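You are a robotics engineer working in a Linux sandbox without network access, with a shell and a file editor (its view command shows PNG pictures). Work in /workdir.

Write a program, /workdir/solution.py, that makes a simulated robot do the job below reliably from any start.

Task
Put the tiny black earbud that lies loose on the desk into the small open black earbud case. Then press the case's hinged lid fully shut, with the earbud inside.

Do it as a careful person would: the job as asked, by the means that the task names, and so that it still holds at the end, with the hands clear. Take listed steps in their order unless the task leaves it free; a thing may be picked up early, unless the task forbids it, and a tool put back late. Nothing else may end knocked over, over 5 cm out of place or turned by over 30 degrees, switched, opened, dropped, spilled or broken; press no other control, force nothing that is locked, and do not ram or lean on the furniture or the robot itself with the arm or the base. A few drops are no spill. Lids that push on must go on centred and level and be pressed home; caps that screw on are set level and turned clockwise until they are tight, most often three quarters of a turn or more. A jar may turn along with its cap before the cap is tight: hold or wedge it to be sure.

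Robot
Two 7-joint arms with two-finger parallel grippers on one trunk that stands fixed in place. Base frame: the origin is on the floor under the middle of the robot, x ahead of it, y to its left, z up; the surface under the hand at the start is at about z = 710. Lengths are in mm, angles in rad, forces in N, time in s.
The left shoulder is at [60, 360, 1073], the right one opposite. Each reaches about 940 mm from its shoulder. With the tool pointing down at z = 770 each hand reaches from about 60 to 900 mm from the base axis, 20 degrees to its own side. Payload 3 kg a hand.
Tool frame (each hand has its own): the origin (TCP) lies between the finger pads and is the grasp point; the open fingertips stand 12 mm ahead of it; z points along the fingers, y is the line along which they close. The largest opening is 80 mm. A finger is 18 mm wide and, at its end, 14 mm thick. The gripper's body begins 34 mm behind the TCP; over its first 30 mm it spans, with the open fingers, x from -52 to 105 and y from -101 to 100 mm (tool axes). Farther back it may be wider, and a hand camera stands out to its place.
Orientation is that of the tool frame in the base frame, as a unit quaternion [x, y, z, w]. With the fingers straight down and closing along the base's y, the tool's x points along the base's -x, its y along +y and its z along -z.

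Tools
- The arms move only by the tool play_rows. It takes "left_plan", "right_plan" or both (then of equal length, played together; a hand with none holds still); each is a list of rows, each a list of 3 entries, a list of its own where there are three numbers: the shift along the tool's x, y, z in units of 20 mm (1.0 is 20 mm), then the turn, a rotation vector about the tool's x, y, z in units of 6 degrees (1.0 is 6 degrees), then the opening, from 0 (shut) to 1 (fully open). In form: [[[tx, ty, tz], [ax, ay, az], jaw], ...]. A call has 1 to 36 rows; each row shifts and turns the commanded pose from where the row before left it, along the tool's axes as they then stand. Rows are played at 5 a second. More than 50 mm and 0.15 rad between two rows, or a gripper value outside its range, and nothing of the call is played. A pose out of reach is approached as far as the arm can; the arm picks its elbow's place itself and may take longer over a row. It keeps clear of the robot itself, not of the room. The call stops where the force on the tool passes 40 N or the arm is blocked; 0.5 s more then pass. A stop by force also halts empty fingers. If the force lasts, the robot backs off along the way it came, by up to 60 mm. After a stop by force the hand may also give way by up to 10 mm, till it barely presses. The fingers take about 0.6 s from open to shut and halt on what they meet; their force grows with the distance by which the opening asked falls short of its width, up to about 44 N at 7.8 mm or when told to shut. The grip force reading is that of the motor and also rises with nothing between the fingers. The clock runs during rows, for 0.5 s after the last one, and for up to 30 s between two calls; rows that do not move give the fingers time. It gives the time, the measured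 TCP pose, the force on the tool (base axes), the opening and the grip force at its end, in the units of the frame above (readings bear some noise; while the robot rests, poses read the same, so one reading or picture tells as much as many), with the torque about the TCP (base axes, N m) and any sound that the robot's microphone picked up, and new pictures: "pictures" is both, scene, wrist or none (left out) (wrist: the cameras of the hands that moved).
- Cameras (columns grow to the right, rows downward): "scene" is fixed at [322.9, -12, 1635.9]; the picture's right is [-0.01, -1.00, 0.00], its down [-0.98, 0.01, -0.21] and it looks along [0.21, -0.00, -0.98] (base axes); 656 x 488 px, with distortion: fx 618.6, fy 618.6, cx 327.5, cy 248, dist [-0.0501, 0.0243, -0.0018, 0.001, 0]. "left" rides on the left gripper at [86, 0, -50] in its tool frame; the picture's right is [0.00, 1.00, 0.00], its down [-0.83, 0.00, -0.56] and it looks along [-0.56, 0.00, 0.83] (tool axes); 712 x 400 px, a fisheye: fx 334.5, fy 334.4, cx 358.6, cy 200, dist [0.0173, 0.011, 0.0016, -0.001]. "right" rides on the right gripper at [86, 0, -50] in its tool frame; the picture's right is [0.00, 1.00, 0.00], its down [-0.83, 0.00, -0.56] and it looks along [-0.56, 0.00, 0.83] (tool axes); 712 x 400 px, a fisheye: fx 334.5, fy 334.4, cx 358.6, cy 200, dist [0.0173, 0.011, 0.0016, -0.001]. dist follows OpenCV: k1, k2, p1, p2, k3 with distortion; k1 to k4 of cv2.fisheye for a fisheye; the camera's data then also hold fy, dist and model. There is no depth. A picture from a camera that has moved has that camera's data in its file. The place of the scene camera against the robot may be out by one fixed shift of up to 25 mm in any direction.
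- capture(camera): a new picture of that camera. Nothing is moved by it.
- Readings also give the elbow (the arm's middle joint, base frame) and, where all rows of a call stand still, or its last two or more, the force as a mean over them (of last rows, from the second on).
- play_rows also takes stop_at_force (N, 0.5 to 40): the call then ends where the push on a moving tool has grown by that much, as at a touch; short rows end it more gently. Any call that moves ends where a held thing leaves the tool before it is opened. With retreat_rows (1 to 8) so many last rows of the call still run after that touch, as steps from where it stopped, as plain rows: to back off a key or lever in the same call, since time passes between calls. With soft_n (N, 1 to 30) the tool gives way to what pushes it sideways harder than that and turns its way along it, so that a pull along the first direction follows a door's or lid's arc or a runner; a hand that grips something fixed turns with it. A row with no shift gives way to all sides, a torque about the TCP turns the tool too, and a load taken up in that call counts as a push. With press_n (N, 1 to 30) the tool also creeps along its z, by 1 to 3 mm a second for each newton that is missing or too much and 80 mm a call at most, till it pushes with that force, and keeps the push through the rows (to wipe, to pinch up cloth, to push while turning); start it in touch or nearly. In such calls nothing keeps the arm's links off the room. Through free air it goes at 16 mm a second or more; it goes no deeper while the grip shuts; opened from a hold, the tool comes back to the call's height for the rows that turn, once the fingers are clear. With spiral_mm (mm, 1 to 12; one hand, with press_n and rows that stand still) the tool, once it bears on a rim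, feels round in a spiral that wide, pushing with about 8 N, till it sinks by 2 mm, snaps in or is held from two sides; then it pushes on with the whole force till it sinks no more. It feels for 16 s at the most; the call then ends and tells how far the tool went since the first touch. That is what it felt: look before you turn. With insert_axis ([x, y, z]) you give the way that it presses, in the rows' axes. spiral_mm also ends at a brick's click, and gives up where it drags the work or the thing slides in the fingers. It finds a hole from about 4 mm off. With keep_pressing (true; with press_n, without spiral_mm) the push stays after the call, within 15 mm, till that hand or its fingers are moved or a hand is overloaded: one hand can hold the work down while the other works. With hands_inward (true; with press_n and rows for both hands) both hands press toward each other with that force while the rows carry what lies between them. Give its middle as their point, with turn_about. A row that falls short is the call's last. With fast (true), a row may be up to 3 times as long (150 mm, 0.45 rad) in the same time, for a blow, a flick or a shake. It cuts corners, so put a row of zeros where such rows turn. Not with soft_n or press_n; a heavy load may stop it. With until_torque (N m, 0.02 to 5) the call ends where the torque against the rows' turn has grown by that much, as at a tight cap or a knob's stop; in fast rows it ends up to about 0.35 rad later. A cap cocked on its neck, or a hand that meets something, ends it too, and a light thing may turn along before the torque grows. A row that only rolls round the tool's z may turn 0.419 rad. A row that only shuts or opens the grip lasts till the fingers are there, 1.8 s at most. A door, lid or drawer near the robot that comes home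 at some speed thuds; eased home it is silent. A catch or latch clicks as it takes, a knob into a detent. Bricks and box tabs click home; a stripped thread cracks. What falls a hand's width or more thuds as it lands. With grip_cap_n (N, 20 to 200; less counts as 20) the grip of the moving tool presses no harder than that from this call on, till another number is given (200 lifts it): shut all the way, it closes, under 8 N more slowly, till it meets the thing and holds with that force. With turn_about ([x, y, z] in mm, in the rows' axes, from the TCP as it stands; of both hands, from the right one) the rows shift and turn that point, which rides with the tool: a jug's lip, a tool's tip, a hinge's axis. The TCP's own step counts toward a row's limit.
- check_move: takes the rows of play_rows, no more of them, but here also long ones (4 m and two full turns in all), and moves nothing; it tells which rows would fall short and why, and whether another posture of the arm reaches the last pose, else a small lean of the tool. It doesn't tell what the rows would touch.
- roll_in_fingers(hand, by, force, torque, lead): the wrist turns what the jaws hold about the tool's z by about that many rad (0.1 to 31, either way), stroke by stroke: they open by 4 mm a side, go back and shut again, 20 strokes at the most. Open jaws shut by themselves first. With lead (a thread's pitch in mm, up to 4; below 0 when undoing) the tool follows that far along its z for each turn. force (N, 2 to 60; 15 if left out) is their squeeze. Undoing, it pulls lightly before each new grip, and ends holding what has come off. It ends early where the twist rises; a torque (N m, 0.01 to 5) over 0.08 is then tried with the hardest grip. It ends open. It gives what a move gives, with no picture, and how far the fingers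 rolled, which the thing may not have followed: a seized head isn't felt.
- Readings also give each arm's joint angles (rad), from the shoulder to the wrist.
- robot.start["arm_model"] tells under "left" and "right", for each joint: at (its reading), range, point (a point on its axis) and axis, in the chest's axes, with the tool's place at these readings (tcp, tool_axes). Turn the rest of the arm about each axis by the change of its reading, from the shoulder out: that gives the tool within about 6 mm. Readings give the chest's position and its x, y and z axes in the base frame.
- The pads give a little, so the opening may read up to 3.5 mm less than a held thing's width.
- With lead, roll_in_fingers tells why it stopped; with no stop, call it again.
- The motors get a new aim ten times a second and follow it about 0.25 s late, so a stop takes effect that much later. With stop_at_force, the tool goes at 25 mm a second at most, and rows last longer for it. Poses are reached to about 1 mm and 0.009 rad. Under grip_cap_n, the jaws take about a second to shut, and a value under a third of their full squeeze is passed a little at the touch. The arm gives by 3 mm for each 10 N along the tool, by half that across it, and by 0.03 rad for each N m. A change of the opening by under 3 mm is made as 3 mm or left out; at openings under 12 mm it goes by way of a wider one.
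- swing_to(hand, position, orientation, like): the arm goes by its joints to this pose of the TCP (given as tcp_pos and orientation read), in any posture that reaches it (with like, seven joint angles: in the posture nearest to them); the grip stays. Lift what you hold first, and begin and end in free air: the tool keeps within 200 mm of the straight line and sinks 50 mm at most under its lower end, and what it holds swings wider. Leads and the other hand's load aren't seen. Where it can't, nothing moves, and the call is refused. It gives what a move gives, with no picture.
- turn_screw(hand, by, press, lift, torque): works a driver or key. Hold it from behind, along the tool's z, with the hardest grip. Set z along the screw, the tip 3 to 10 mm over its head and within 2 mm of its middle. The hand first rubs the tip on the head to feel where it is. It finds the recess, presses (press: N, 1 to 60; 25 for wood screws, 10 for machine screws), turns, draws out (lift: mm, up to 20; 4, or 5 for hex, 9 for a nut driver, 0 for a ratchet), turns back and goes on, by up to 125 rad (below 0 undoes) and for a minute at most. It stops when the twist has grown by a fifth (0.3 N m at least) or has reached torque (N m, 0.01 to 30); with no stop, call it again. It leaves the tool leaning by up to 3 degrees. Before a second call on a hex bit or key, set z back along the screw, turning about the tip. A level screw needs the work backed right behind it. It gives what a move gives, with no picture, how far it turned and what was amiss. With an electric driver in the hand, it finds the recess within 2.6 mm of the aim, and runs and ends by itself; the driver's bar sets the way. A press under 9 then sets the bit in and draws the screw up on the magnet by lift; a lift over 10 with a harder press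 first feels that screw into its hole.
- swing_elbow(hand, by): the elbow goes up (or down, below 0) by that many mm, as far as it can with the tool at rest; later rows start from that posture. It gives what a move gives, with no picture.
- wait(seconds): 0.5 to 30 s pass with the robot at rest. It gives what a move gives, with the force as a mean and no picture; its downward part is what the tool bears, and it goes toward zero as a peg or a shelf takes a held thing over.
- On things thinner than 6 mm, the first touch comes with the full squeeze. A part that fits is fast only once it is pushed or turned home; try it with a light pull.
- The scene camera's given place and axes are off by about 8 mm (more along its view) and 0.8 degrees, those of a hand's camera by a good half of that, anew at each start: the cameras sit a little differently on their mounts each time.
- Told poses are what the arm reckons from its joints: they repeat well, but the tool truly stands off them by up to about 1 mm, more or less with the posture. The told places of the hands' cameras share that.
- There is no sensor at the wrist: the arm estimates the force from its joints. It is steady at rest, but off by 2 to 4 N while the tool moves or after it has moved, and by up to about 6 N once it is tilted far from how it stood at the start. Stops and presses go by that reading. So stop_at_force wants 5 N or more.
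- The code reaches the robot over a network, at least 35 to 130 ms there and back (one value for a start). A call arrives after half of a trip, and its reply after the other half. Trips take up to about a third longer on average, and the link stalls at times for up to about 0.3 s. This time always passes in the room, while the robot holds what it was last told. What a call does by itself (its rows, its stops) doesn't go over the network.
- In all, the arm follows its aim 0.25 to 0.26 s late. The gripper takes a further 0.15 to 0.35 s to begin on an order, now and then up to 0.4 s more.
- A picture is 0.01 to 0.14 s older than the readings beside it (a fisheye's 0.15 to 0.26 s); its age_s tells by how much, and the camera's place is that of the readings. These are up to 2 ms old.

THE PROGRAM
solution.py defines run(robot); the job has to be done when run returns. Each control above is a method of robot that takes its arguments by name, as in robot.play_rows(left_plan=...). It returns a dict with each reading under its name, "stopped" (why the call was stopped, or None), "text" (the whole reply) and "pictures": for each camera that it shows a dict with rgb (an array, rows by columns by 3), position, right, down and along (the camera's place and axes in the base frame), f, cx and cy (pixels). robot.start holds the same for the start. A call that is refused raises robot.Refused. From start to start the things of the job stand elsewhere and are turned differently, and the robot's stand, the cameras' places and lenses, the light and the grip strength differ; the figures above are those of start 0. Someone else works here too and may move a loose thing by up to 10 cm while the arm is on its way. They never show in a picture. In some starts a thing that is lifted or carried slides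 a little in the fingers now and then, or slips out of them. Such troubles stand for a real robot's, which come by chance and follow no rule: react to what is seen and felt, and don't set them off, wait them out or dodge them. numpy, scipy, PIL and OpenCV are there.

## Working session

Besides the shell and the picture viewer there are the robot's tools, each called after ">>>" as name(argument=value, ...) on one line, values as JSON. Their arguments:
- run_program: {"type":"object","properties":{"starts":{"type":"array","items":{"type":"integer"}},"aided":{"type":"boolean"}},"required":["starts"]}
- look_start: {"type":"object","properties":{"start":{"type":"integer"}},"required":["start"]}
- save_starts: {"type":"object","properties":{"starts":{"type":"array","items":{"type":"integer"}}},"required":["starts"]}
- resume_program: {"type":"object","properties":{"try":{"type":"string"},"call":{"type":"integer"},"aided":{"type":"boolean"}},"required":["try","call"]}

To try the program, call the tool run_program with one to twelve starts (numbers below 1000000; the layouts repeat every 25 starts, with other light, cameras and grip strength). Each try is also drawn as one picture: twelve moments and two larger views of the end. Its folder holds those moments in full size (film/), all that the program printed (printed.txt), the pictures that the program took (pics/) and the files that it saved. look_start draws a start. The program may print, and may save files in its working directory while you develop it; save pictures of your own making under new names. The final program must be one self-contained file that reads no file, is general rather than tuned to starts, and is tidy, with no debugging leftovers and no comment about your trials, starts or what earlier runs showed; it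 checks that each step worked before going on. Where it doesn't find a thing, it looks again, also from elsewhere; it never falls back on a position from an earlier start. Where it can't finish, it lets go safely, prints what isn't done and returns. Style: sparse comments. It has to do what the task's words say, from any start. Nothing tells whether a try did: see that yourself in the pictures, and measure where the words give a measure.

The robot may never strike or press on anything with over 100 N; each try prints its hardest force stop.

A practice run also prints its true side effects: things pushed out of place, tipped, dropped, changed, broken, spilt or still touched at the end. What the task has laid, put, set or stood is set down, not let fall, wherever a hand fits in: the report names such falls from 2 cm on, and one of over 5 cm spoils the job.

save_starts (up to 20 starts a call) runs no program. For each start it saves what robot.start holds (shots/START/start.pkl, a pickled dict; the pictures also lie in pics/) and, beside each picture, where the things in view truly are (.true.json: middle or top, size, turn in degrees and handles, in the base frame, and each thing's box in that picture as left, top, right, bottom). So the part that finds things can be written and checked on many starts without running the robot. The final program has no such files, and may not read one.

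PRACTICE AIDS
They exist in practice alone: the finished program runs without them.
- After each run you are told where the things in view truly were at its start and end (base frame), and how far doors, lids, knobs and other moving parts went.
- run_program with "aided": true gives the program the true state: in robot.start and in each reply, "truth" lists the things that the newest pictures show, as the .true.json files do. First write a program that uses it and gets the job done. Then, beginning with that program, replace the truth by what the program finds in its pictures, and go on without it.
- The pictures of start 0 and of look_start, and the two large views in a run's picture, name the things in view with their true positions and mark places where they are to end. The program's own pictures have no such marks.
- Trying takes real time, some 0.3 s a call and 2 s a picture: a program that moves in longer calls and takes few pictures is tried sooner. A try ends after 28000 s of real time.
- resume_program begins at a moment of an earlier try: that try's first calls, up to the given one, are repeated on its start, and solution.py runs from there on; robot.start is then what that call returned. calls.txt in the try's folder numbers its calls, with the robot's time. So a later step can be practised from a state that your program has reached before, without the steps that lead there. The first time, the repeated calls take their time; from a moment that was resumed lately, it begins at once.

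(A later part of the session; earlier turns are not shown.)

View /workdir/dev_a.png

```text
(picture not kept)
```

```bash
cd /workdir; sed -n 1,279p src/b_vision.py | sed -n '1,279p' | grep -v '^$' | sed -n '1,250p'
```

```text
# ---------------------------------------------------------------- what things look like
def slab(half, corner, levels):
    """The corners of a rounded box, from pairs of height and inset."""
    angle = (np.arange(4)[:, None] * 90 + np.linspace(0, 90, 7)).ravel()
    middle = np.repeat([[1, 1], [-1, 1], [-1, -1], [1, -1]], 7, 0) * (np.array(half) - corner)
    return np.vstack([np.c_[middle + (corner - inset) * heading(angle), np.full(28, z)] for z, inset in levels])
CASE_BODY = slab(CASE_HALF, CASE_CORNER, [(0, 3), (4.3, 0), (18.4, 0), (CASE_RIM, 0.5)])
CASE_LID = slab(CASE_HALF, CASE_CORNER, [(22.7, 1.5), (23.7, 0), (30.2, 0), (32.65, 3.1)])
BUD_BODY = slab([8.55, 7.05], 5.7, [(0, 1.5), (2, 0), (8, 0), (10, 1.5)])
BUD_TIP = slab([3.8, 3.8], 3.8, [(6.5, 3), (7.5, 1.1), (10.2, 0), (12.9, 1.1), (13.9, 3)]) + [6, 4.1, 0]
def case_parts(case):
    lid = (CASE_LID - HINGE) @ turn("x", max(case[4], -8)) + HINGE
    return [to_world(part, case) for part in (CASE_BODY, lid)]
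def bud_parts(bud):
    return [to_world(part, bud) for part in (BUD_BODY, BUD_TIP)]
def silhouette(parts, step, view, place):
    """The outline of a thing made of convex parts: its points, as a function of the place, and their normals."""
    offsets = [part - view.eye() for part in parts(place)]
    sight = np.vstack(offsets).mean(0)
    right = unit(np.cross(sight, view.axes[1]))
    frame = np.array([right, np.cross(unit(sight), right)])
    flats = [(part @ frame.T * (sight @ sight / np.maximum(part @ sight, 1))[:, None]) for part in offsets]
    hulls = [spatial.ConvexHull(flat) for flat in flats]
    picks, first, weights, normals = np.eye(sum(map(len, flats))), 0, [], []
    for flat, hull in zip(flats, hulls):
        a, b = hull.vertices, np.roll(hull.vertices, -1)
        sides = flat[b] - flat[a]
        marks = np.r_[0, np.cumsum(np.linalg.norm(sides, axis=1))]
        side, share = np.divmod(np.interp(np.linspace(0, marks[-1], int(min(marks[-1] / step, 200)), endpoint=False),
                                          marks, range(len(marks))), 1)
        side, share = side.astype(int), share[:, None]
        points, outward = flat[a[side]] + share * sides[side], unit(sides[side, ::-1] * [1, -1])
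        bare = np.all([((points + way * outward) @ other.equations[:, :2].T + other.equations[:, 2]).max(1) > 0
                       for other in hulls if other is not hull for way in (0.3, step, 2 * step)], 0)
        weights.append((picks[first + a[side]] * (1 - share) + picks[first + b[side]] * share)[bare])
        normals.append(outward[bare] @ frame)
        first += len(flat)
    weights = np.vstack(weights)
    return lambda moved: weights @ np.vstack(parts(moved)), np.vstack(normals)
case_outline = functools.partial(silhouette, case_parts, 2.5)
bud_outline = functools.partial(silhouette, bud_parts, 1.2)
def straight(edges):
    """Points and normals along edges given as (start, end, normal, number of points)."""
    return (np.vstack([np.linspace(a, b, count) for a, b, _, count in edges]),
            np.vstack([np.tile(normal, (count, 1)) for *_, normal, count in edges]))
MAT_EDGES = [((14, 0, MAT), (Room.MAT_DEPTH - 14, 0, MAT), (0, 1, 0), 50),
             ((0, -14, MAT), (0, -130, MAT), (-1, 0, 0), 20),
             ((Room.MAT_DEPTH, -14, MAT), (Room.MAT_DEPTH, -100, MAT), (1, 0, 0), 20)]
DESK_EDGES = [((Room.FRONT, 10, 0), (Room.FRONT, 270, 0), (1, 0, 0), 50),
              ((80, Room.LEFT, 0), (330, Room.LEFT, 0), (0, -1, 0), 15)]
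PAD_EDGES = [((8.75, 9.5, -3), (8.75, 9.5, 9), (0, 1, 0), 10),
             ((8.75, 3.5, 10.2), (8.75, 8, 10.2), (0, 0, 1), 6),
             ((-8.75, 3.5, -5.3), (-8.75, 7, -5.3), (-1, 0, 0), 4)]
def flat_outline(edges, view, corner):
    points, normals = straight(edges)
    points[:, 2] *= ((to_local(view.eye(), corner) - points) * normals).sum(1) < 0
    return functools.partial(to_world, points), normals @ turn("z", corner[3]).T
mat_outline = functools.partial(flat_outline, MAT_EDGES)
desk_outline = functools.partial(flat_outline, MAT_EDGES + DESK_EDGES)
def pad_outline(view, _=None):
    """The edges of the dark finger pads."""
    points, normals = straight(PAD_EDGES)
    points[:, 1] += view.opening / 2
    points, normals = (np.vstack([part, part * [1, -1, 1]]) @ view.tool.T for part in (points, normals))
    return lambda _=None: points + view.tcp, normals
# ---------------------------------------------------------------- a hand camera's picture
class View:
    """The mount is the camera's error against its given place: a shift and a turn in the tool frame."""
    MOUNT_PLAY = np.array([5, 5, 5, 0.4, 0.4, 0.4])
    def __init__(self, picture, tcp, tool, opening, mount, laden=False):
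        self.tcp, self.tool, self.opening, self.mount, self.laden = tcp, tool, opening, mount, laden
        self.axes = np.array([picture[name] for name in ("right", "down", "along")], float)
        self.focus, self.centre = np.array([picture["f"], picture["fy"]]), np.array([picture["cx"], picture["cy"]])
        self.lens = np.r_[np.array(picture["dist"])[::-1], 1]
        self.grey = cv2.GaussianBlur(np.asarray(picture["rgb"], np.float32)[..., :2].mean(2), (0, 0), 0.7)
        self.shades = np.log(self.grey + 6)
        self.clear = None
    def eye(self, mount=None):
        return self.tcp + self.tool @ (CAMERA + (self.mount if mount is None else mount)[:3])
    def project(self, points, mount=None):
        mount = self.mount if mount is None else mount
        axes = self.axes @ Rotation.from_rotvec(self.tool @ mount[3:], degrees=True).as_matrix().T
        rays = (points - self.eye(mount)) @ axes.T
        radius = np.hypot(rays[..., :1], rays[..., 1:2]) + 1e-9
        angle = np.minimum(np.arctan2(radius, rays[..., 2:]), 1.5)
        return self.centre + self.focus * rays[..., :2] * (angle * np.polyval(self.lens, angle ** 2) / radius)
    def mask(self, room, parts=()):
        """Leave out the pixels that show the lens's rim, the hand, the furniture or these convex parts."""
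        size = self.grey.shape[::-1]
        spread = (np.dstack(np.meshgrid(*(np.arange(2, side, 5) for side in size))) - self.centre) / self.focus
        radius, angles = np.linalg.norm(spread, axis=-1, keepdims=True) + 1e-9, np.linspace(0, 1.5, 50)
        angle = np.interp(radius, angles * np.polyval(self.lens, angles ** 2), angles)
        clear = angle[..., 0] < 1.04
        if room is not None:
            rays = np.dstack([spread / radius * np.sin(angle), np.cos(angle)]) @ self.axes
            far = (self.eye()[2] - DESK) / np.maximum(-rays[..., 2:], 0.2)
            clear &= np.all([room.gap(self.eye() + rays * far * share) > 3 for share in np.linspace(0.05, 1, 36)], 0)
        clear = cv2.resize(clear.astype(np.uint8), size, interpolation=cv2.INTER_NEAREST)
        tip = box_points([-8.75, -1.5, -4.6], [8.75, 14.3, 11], 20)
        link = np.array([(x, y + out, z) for x in (-9, 9) for y in (7, 15) for z, out in ((-4.6, 0), (-24, 16), (-40, 16))])
        hand = [(part + [0, self.opening / 2, 0]) * [1, side, 1] for part in (tip, link) for side in (1, -1)]
        hand += [box_points([-12, -9, -6], [12, 9, 15], 30)] * self.laden
        for part in [*parts, *(part @ self.tool.T + self.tcp for part in hand)]:
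            cv2.fillConvexPoly(clear, cv2.convexHull(self.project(part).astype(np.int32)), 0)
        self.clear = cv2.erode(clear, np.ones((5, 5), np.uint8), borderValue=0) > 0
        return self
    def shows(self, pixels):
        columns, rows = np.moveaxis(np.clip(pixels.round(), 0, np.array(self.grey.shape[::-1]) - 1).astype(int), -1, 0)
        return self.clear[rows, columns]
    def shade(self, points, masked=True):
        """The logarithm of the brightness at the points, NaN where the picture doesn't show them."""
        pixels = self.project(points)
        shades = ndimage.map_coordinates(self.shades, np.moveaxis(pixels, -1, 0)[::-1], order=1, cval=np.nan)
        return np.where(self.shows(pixels), shades, np.nan) if masked else shades
    def scale(self, points):
        """Pixels per mm."""
        return self.focus[0] / np.linalg.norm(points - self.eye(), axis=-1).mean()
    def edges(self, points, normals, reach):
        """The steepest rise in brightness along each normal: its pixel, its direction and whether it is distinct."""
        pixels = self.project(points)
        across = unit(self.project(points + 0.1 * normals) - pixels + 1e-9)
        ways = np.arange(-reach - 1, reach + 1.1, 0.25)
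        lines = pixels[:, None] + ways[:, None] * across[:, None]
        grey = ndimage.map_coordinates(self.grey, np.moveaxis(lines, -1, 0)[::-1], order=1) + 6
        rise = (grey[:, 8:] - grey[:, :-8]) / np.sqrt(grey[:, 8:] + grey[:, :-8])
        best, rows = rise.argmax(1), np.arange(len(points))
        distinct = (best > 0) & (best < rise.shape[1] - 1) & (grey[rows, best + 8] > 1.15 * grey[rows, best])
        return lines[rows, best + 4], across, distinct
# ---------------------------------------------------------------- fitting shapes to pictures
NO_SHIFT = np.zeros((1, 3))
def contrast(view, points, normals, margin, masked=True):
    """For each outline point, from -1 to 1: whether it is dark on its inner side; NaN where it isn't seen."""
    outer, inner = (view.shade(points + side * margin * normals, masked) for side in (1, -1))
    return np.tanh((outer - inner) / 0.4)
def polls(views, outline, place, shifts, margin):
    """For each view: the contrast along an outline at each shift from the place, and each point's share in its area."""
    for view in views:
        points, normals = outline(view, place)
        points = points(place)
        yield (contrast(view, points + shifts[:, None], normals, max(margin, 1.5 / view.scale(points))),
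               ((points - points.mean(0)) * normals).sum(1))
def match(*trial, needed=0.5):
    """How well an outline fits the pictures: 1 at best, less where not the needed part of it is seen."""
    total, seen = np.sum([np.mean([np.nan_to_num(votes), np.isfinite(votes)], -1) for votes, _ in polls(*trial)], 0)
    return total / np.maximum(seen + 0.05, needed)
def evidence(*trial):
    """How much dark an outline explains, so that a whole thing wins over a part of it."""
    return sum(np.nansum((votes - 0.35) * shares, 1) for votes, shares in polls(*trial))
def sweep(views, outline, places, reach, step, measure=match):
    """The best fit on a grid round each of the places, the best first."""
    ways = np.arange(-reach, reach + 0.1, step)
    shifts = combine(ways, ways, [0])
    scores = np.array([measure(views, outline, place, shifts, step) for place in places])
    fits = np.array(places)
    fits[:, :3] += shifts[scores.argmax(1)]
    return fits[np.argsort(-scores.max(1))]
def refine(views, things, reaches, free_mount=False):
    """Draw outlines onto the edges near them. Each thing is (outline, place, play); returns the places.
    The views share one mount, which may be fitted along with them, whole or in part.
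    """
    mount = views[0].mount
    values = np.concatenate([mount, *(place for _, place, _ in things)])
    play = np.concatenate([View.MOUNT_PLAY * free_mount, *(play for *_, play in things)])
    free, prior = play > 0, np.r_[np.zeros(6), values[6:]]
    cuts = np.cumsum([6, *(len(place) for _, place, _ in things)])[:-1]
    def residuals(guess, targets):
        values[free] = guess
        error, *places = np.split(values, cuts)
        return np.concatenate([(guess - prior[free]) / play[free] / 2, *(
            ((view.project(points(places[number])[used], error) - pixels) * across).sum(1)
            for view, number, points, used, pixels, across in targets)])
    for reach in reaches:
        targets = []
        for view in views:
            for number, ((outline, _, _), place) in enumerate(zip(things, np.split(values, cuts)[1:])):
                points, normals = outline(view, place)
                pixels, across, used = view.edges(points(place), normals, max(reach * view.scale(points(place)), 2))
                used &= view.shows(pixels) | (outline is pad_outline)
                targets.append((view, number, points, used, pixels[used], across[used]))
        values[free] = optimize.least_squares(residuals, values[free], args=(targets,), x_scale=play[free],
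                                              loss="cauchy", f_scale=max(reach / 2, 0.5), max_nfev=8).x
        mount[:] = values[:6]
    return np.split(values, cuts)[1:]
def calibrate(views, room):
    """Fit the camera's mount to the finger pads and the mat; returns the score and the mat's corner."""
    shifts = combine(*[np.arange(-13.2, 13.3, 1.2)] * 3)
    score = -((shifts / View.MOUNT_PLAY[:3]) ** 2).sum(1) / 2
    views[0].mount[:] = 0
    for view in views:
        points, normals = pad_outline(view)
        score += np.nansum(contrast(view, points() - (shifts @ view.tool.T)[:, None], normals, 0.8, masked=False), 1)
    views[0].mount[:3] = shifts[score.argmax()]
    corner = sweep([view.mask(room) for view in views], desk_outline, [room.corner], 30, 2)[0]
    play = [5, 5, 0, 0.02]
    corner, = refine(views, [(desk_outline, corner, play)], (14, 8, 4), free_mount=np.arange(6) > 2)
    corner = refine(views, [(pad_outline, [], []), (mat_outline, corner, play)], (4, 2.5, 1.5, 1), free_mount=True)[1]
    return match(views, desk_outline, corner, NO_SHIFT, 2)[0], corner
def spots(views, room, radius, margin, height):
    """Where something dark of about that size lies on the desk, the likeliest first."""
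    ring = circle(1, 0, 16)
    grid = to_world(combine(range(0, 345, 3), range(-150, 390, 3), [height]), room.corner).reshape(115, -1, 3)
    votes = np.concatenate([np.fmin(*np.split(contrast(view, grid[:, :, None] + radius * ring, ring, margin), 2, -1))
                            for view in views], -1)
    score = np.nansum(votes, -1) / np.maximum(np.isfinite(votes).sum(-1), 8) * (room.gap(grid) > radius / 2)
    score = ndimage.gaussian_filter(score, radius / 9)
    peaks = (score == ndimage.maximum_filter(score, radius // 2 + 3)) & (score > 0.1)
    return [np.r_[spot[:2], room.level(spot)] for spot in grid[peaks][np.argsort(-score[peaks])[:6]]]
def fit(views, outline, seeds, turns, reach, step, play):
    """The best fit at the seeds, turned in any of these ways, as (score, place)."""
    best = 0, None
    for seed in seeds:
        places = [refine(views, [(outline, place, play)], (2 * step, step, 1, 0.7))[0]
                  for place in sweep(views, outline, [np.r_[seed, way] for way in turns], reach, step, evidence)[:10]]
        place = max(places, key=lambda place: evidence(views, outline, place, NO_SHIFT, 1)[0])
        score = match(views, outline, place, NO_SHIFT, 1, needed=0.75)[0]
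        best = (score, place) if score > best[0] else best
        if score > 0.8:
            break
    return best
```

```bash
cd /workdir; ls; ls dev src; wc -l src/*; cat src/a_geometry.py
```

```text
dev
dev_a.png
dev_b.png
pics
runs
shots
solution.py
solution_final_v2.py
solution_final_v3.py
solution_final_v4.py
solution_final_v5.py
solution_final_v6.py
solution_final_v7.py
src
src_bak5
src_bak6
src_bak7
src_bak8
src_bak9
start0
summ.py
dev:
aided.py
build.sh
c1.py
c10.py
c11.py
c12.py
c13.py
c14.py
c15.py
c16.py
c2.py
c3.py
c4.py
c5.py
c6.py
c7.py
c8.py
c9.py
calib.pkl
cam.py
d.sh
d1.pkl
d_plan_via.bak
e1.py
e2.py
e3.py
fake.py
feas.py
feas2.py
feas3.py
fit0.py
g1.py
g2.py
g3.py
geo.py
glint.pkl
h1.py
h2.py
hullfit.py
inject.py
inside.py
kin0.py
lib0.py
log1.pkl
log2.pkl
log3.pkl
m1.py
m2.py
mc.py
mf.py
mk.sh
mont.py
mounts.pkl
mr.py
probe_hull.py
probe_link.py
rec.py
rep.py
s1.py
s2.py
s3.py
sg.py
sheet.py
sim.py
sub.py
t1.py
t10.py
t11.py
t12.py
t2.py
t3.py
t4.py
t5.py
t6.py
t7.py
t8.py
t9.py
tidy.py
tr.py
tr2.sh
tum.py
v1.py
v10.py
v2.py
v3.py
v4.py
v5.py
v6.py
v7.py
v8.py
v9.py
vl.py
w1.py
w2.py
w3.py
w4.py
w5.py
x20.py
x216.py
x7.py
x7b.py
x_drop.py
x_drop2.py
x_lid.py
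x_lid2.py
x_lid3.py
x_lid4.py
xi.py
xn.py
xold.py
xp.py
xq.py
xq2.py
xu.py
xv.py
z1.py
z2.py
z3.py
z4.py
z5.py
z6.py
z7.py
z8.py

src:
a_geometry.py
b_vision.py
c_arm.py
d_plan.py
e_job.py
  272 src/a_geometry.py
  313 src/b_vision.py
  127 src/c_arm.py
  430 src/d_plan.py
  362 src/e_job.py
 1504 total
"""Put the loose earbud into its open case, then press the lid shut.

Lengths are in mm and angles in degrees. The place of a thing is [x, y, z, yaw], with the lid's
angle added for the case. A hand pose is [x, y, z, yaw, pitch, opening].
"""
import functools

import cv2
import numpy as np
from scipy import ndimage, optimize, sparse, spatial
from scipy.spatial.transform import Rotation

DESK = 710.0
MAT = 4.0

CASE_HALF = np.array([32.65, 17.65])
CASE_CORNER, CASE_WALL, CASE_FLOOR, CASE_RIM = 14.0, 2.4, 3.5, 20.0
HINGE = np.array([0.0, 17.2, CASE_RIM])
LID, LID_LENGTH, LID_OPEN = 12.3, 36.0, 100.0
UPRIGHT, LEANING = 58, 48  # a lid that stands steeper than the first is drawn over to the second
BUD_RADIUS, BUD_HEIGHT = 9.0, 12.0

PITCHES = np.arange(-48, 49, 6)
RELEASE = 5.0  # the jaws open by this much to let go inside the case
ROOMY, TIGHT, GRAZING = 22.0, 7.0, 3.0  # distances from the furniture: wanted, usual least, last resort

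SPAN = np.array([1, 1, 1, 2.7, 3, 0.3])
REGRIP, BARRED = 35, 1e6  # costs, as the planner counts them
RANDOM = np.random.default_rng(0)


class Retry(Exception):
    """A step did not work; look again and start it anew."""


class OutOfReach(Retry):
    """The working hand has no safe way to do a step."""


# ---------------------------------------------------------------- geometry

def unit(v):
    return v / np.linalg.norm(v, axis=-1, keepdims=True)


def wrap(angle, period=360):
    return (angle + period / 2) % period - period / 2


def combine(*choices):
    return np.stack(np.meshgrid(*choices, indexing="ij"), -1).reshape(-1, len(choices)).astype(float)


def heading(angle):
    return np.stack([np.cos(np.radians(angle)), np.sin(np.radians(angle))], -1)


def turn(axis, angle):
    c, s = heading(angle)
    return np.array([[c, -s, 0], [s, c, 0], [0, 0, 1]] if axis == "z" else [[1, 0, 0], [0, c, -s], [0, s, c]])


def to_world(points, place):
    return points @ turn("z", place[3]).T + place[:3]


def to_local(points, place):
    return (points - place[:3]) @ turn("z", place[3])


def attach(poses, place):
    """Poses given in a thing's frame, in the base frame."""
    return np.concatenate([to_world(poses[..., :3], place), poses[..., 3:] + [place[3], 0, 0]], -1)


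def tool_axes(pose):
    yaw, pitch = np.radians(pose[..., 3]), np.radians(pose[..., 4])
    c, s, level, lean = np.cos(yaw), np.sin(yaw), np.cos(pitch), np.sin(pitch)
    columns = ([-c * level, -s * level, lean], [-s, c, 0 * c], [-c * lean, -s * lean, -level])
    return np.stack([np.stack(column, -1) for column in columns], -1)


def shifted(poses, by):
    return poses + np.concatenate([by, np.zeros_like(by)], -1)


def raised(poses, by):
    return poses + [0, 0, by, 0, 0, 0]


def opened(poses, opening):
    return poses * [1, 1, 1, 1, 1, 0] + [0, 0, 0, 0, 0, opening]


def span(a, b):
    """About how far the hand's outer parts go between two poses."""
    return np.linalg.norm((b - a) * SPAN, axis=-1)


def between(path, step):
    """Evenly spaced poses along the path or paths, without the first."""
    legs = [np.linspace(a, b, int(span(a, b).max(initial=0) // step) + 2)[1:] for a, b in zip(path[:-1], path[1:])]
    return np.concatenate([np.asarray(path)[:0], *legs])


def box_points(low, high, step):
    points = combine(*(np.linspace(a, b, int((b - a) / step) + 2) for a, b in zip(low, high)))
    return points[((points == low) | (points == high)).any(1)]


def circle(radius, z, count):
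    angle = np.linspace(0, 2 * np.pi, count, endpoint=False)
    return np.c_[radius * np.cos(angle), radius * np.sin(angle), np.full(count, z)]


def box_gap(points, low, high, corner=0.0):
    """Signed distance from a box whose upright edges are rounded."""
    x, y, z = np.moveaxis(np.maximum(np.subtract(low, points), np.subtract(points, high)), -1, 0)
    return edge_gap(edge_gap(x + corner, y + corner) - corner, z)


def rod_gap(points, a, b, radius, far_radius=None):
    length = np.linalg.norm(np.subtract(b, a))
    offset = points - a
    along = offset @ np.subtract(b, a) / length
    across = np.sqrt(np.maximum((offset ** 2).sum(-1) - along ** 2, 0))
    across -= np.interp(along, [0, length], [radius, far_radius or radius])
    return edge_gap(across, np.maximum(-along, along - length))


def edge_gap(a, b):
    return np.hypot(np.maximum(a, 0), np.maximum(b, 0)) + np.minimum(np.maximum(a, b), 0)


def lid_gap(points, case):
    shut = (to_local(points, case) - HINGE) @ turn("x", -case[4]) + HINGE
    return box_gap(shut, [-CASE_HALF[0], HINGE[1] - LID_LENGTH, CASE_RIM], [*CASE_HALF, CASE_RIM + LID], CASE_CORNER)


def case_gap(points, case):
    gap = np.linalg.norm(points - case[:3], axis=-1) - 75
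    near = gap < 30
    local, inner = to_local(points[near], case), CASE_HALF - CASE_WALL
    body = np.maximum(box_gap(local, [*-CASE_HALF, 0], [*CASE_HALF, CASE_RIM], CASE_CORNER),
                      -box_gap(local, [*-inner, CASE_FLOOR], [*inner, 99], CASE_CORNER - CASE_WALL))
    gap[near] = np.minimum(body, lid_gap(points[near], case))
    return gap


def bud_gap(points, bud):
    return rod_gap(points, bud[:3], bud[:3] + [0, 0, BUD_HEIGHT], BUD_RADIUS)


# ---------------------------------------------------------------- the hand's shape, in the tool frame

def marked(points, side):
    """Points with a fourth entry: 1 or -1 on a finger, 0 where they don't move with the jaws."""
    return np.c_[points * [1, side or 1, 1], np.full(len(points), side)]


FINGER_TIP = box_points([-8.75, 0, -4.6], [8.75, 14.3, 12], 4.5)
FINGER_LINK = np.array([(x, 12 + out * 10 + y, -4.6 - back) for x, y, back, out in
                        ((x, y, back, min(back / 16.4, 1)) for x, y, back in
                         box_points([-10.5, -4, 3], [10.5, 4.5, 29], 7))])
FINGERS = np.vstack([marked(part, side) for side in (1, -1) for part in (FINGER_TIP, FINGER_LINK)])
TIP_SKIN = np.vstack([marked(box_points([-8.75, 0, -4.6], [8.75, 14.3, 12], 0.8), side) for side in (1, -1)])
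WRIST_BULGE = np.array([(x * (1 + (y + 26) / 210), y, z) for x, y, z in box_points([-42, -91, -158], [42, -26, -110], 22)])
PALM = marked(np.vstack([
    box_points([-22, -103, -118], [22, 102, -34], 17),
    box_points([-53, -17, -85], [-30, 17, -47], 18),
    box_points([72, -15, -85], [106, 15, -50], 18),
    WRIST_BULGE,
    np.linspace([25, 0, -103], [75, 0, -80], 5),
    circle(33, -95, 10),
    *(circle(46, z, 14) for z in range(-110, -300, -22))]), 0)
HAND = np.vstack([FINGERS, PALM])
LINK_RADIUS = 59.0
CAMERA, SIGHT = np.array([86, 0, -50]), np.array([-0.56, 0, 0.83])


def placed(shape, poses):
    axes = np.swapaxes(tool_axes(poses), -1, -2)
    spread = shape[:, 3:] * (poses[..., None, 5:] / 2 * axes[..., 1:2, :])
    return shape[:, :3] @ axes + spread + poses[..., None, :3]


def least(gap, shape, poses):
    """The smallest gap of any point of the shape, for each pose."""
    flat = poses.reshape(-1, 6)
    gaps = [gap(placed(shape, flat[i:i + 200])).min(1) for i in range(0, len(flat), 200)]
    return np.concatenate(gaps or [[]]).reshape(poses.shape[:-1])


def tip_drop(pitch):
    """How far the lowest corner of a finger lies under the TCP."""
    return 12 * np.cos(np.radians(pitch)) + 8.75 * np.abs(np.sin(np.radians(pitch)))


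def held_bud(pitch):
    """The earbud's points in the tool frame after a grip at that pitch."""
    points = np.vstack([circle(BUD_RADIUS - inset, z, 8) for z, inset in ((0, 2), (3, 0.5), (9, 0.5), (BUD_HEIGHT, 2))])
    return marked((points - [0, 0, 1.5 + tip_drop(pitch)]) @ tool_axes(np.array([0, 0, 0, 0, pitch])), 0)


# ---------------------------------------------------------------- the workstation

class Room:
    """The desk and what stands on it, laid out from the near left corner of its mat."""

    FRONT, LEFT, MAT_DEPTH = -4.5, 397.5, 338.5
    MIC = np.array([121.5, 216.5, 149.5])
    MIC_AXIS = np.array([-0.385, -0.894, -0.232])
    CELL, FIRST_CELL = 8.0, np.array([-400, -480, -10])

    def __init__(self, corner):
        self.corner = corner
        cells = np.moveaxis(np.indices((135, 150, 85)), 0, -1) * self.CELL + self.FIRST_CELL
        self.field = np.array([self.furniture(layer) for layer in cells], np.float32)

    def furniture(self, p):
        mic, axis = self.MIC, self.MIC_AXIS
        return np.min([
            rod_gap(p, mic + 77 * axis, mic - 65 * axis, 28),
            rod_gap(p, mic - 60 * axis, mic - 130 * axis, 20),
            rod_gap(p, [157, 310, 178], [258, 357, 174], 19),  # the microphone's boom
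            rod_gap(p, [33, 325, 90], [248, 352, 115], 15),
            rod_gap(p, [33, 325, 0], [33, 325, 110], 20),
            rod_gap(p, [248, 352, 90], [248, 352, 195], 20),
            box_gap(p, [-18, 285, -20], [65, 361, 20]),
            rod_gap(p, [318.5, 98.5, 0], [318.5, 98.5, 172], 30, 40),  # tumbler
            box_gap(p, [160, 385, -20], [255, 570, 192]),  # headset
            box_gap(p, [2, -600, -20], [228, -162, 28]),  # keyboard
            box_gap(p, [342, -900, -20], [800, 22, 165]),  # phone, monitors and their riser
            box_gap(p, [362, -900, -20], [800, 152, 100]),
            box_gap(p, [447, -900, 220], [800, 158, 700]),
            box_gap(p, [455, 220, -20], [800, 370, 280])], 0)  # lamp

    def gap(self, points):
        cells = np.moveaxis((to_local(points, self.corner) - self.FIRST_CELL) / self.CELL, -1, 0)
        return ndimage.map_coordinates(self.field, cells, order=1, mode="nearest", prefilter=False)

    def mat_gap(self, points):
        return box_gap(to_local(points, self.corner), [0, -900, -400], [self.MAT_DEPTH, 0, MAT], 8)

    def ground_gap(self, points):
        """Distance from the desk top, the mat and the robot's own shelf."""
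        gap = points[..., 2] - DESK
        low = gap < 60
        desk = edge_gap(gap[low], -3 - self.from_edge(points[low]))
        shelf = box_gap(points[low], [-500, -900, 0], [185, 900, 742])
        gap[low] = np.min([desk, self.mat_gap(points[low]), shelf], 0)
        return gap

    def sky(self, places):
        """How much room there is above the places."""
        return self.gap(places[:, None, :3] + np.outer([70, 110, 150, 190], [0, 0, 1])).min(1)

    def bay(self, sky=62):
        """Points of the bare desk with that much room above them."""
        points = to_world(combine(range(40, 180, 10), range(45, 200, 10), [0]), self.corner)
        return points[self.sky(points) > sky]

    def from_mat_edge(self, points):
        return np.abs(self.mat_gap(points * [1, 1, 0] + [0, 0, DESK - 200]))

    def level(self, points):
        return DESK + MAT * (self.mat_gap(points * [1, 1, 0] + [0, 0, DESK]) < 0)

    def from_edge(self, points):
        local = to_local(points, self.corner)
        return np.minimum(local[..., 0] - self.FRONT, self.LEFT - local[..., 1])
```

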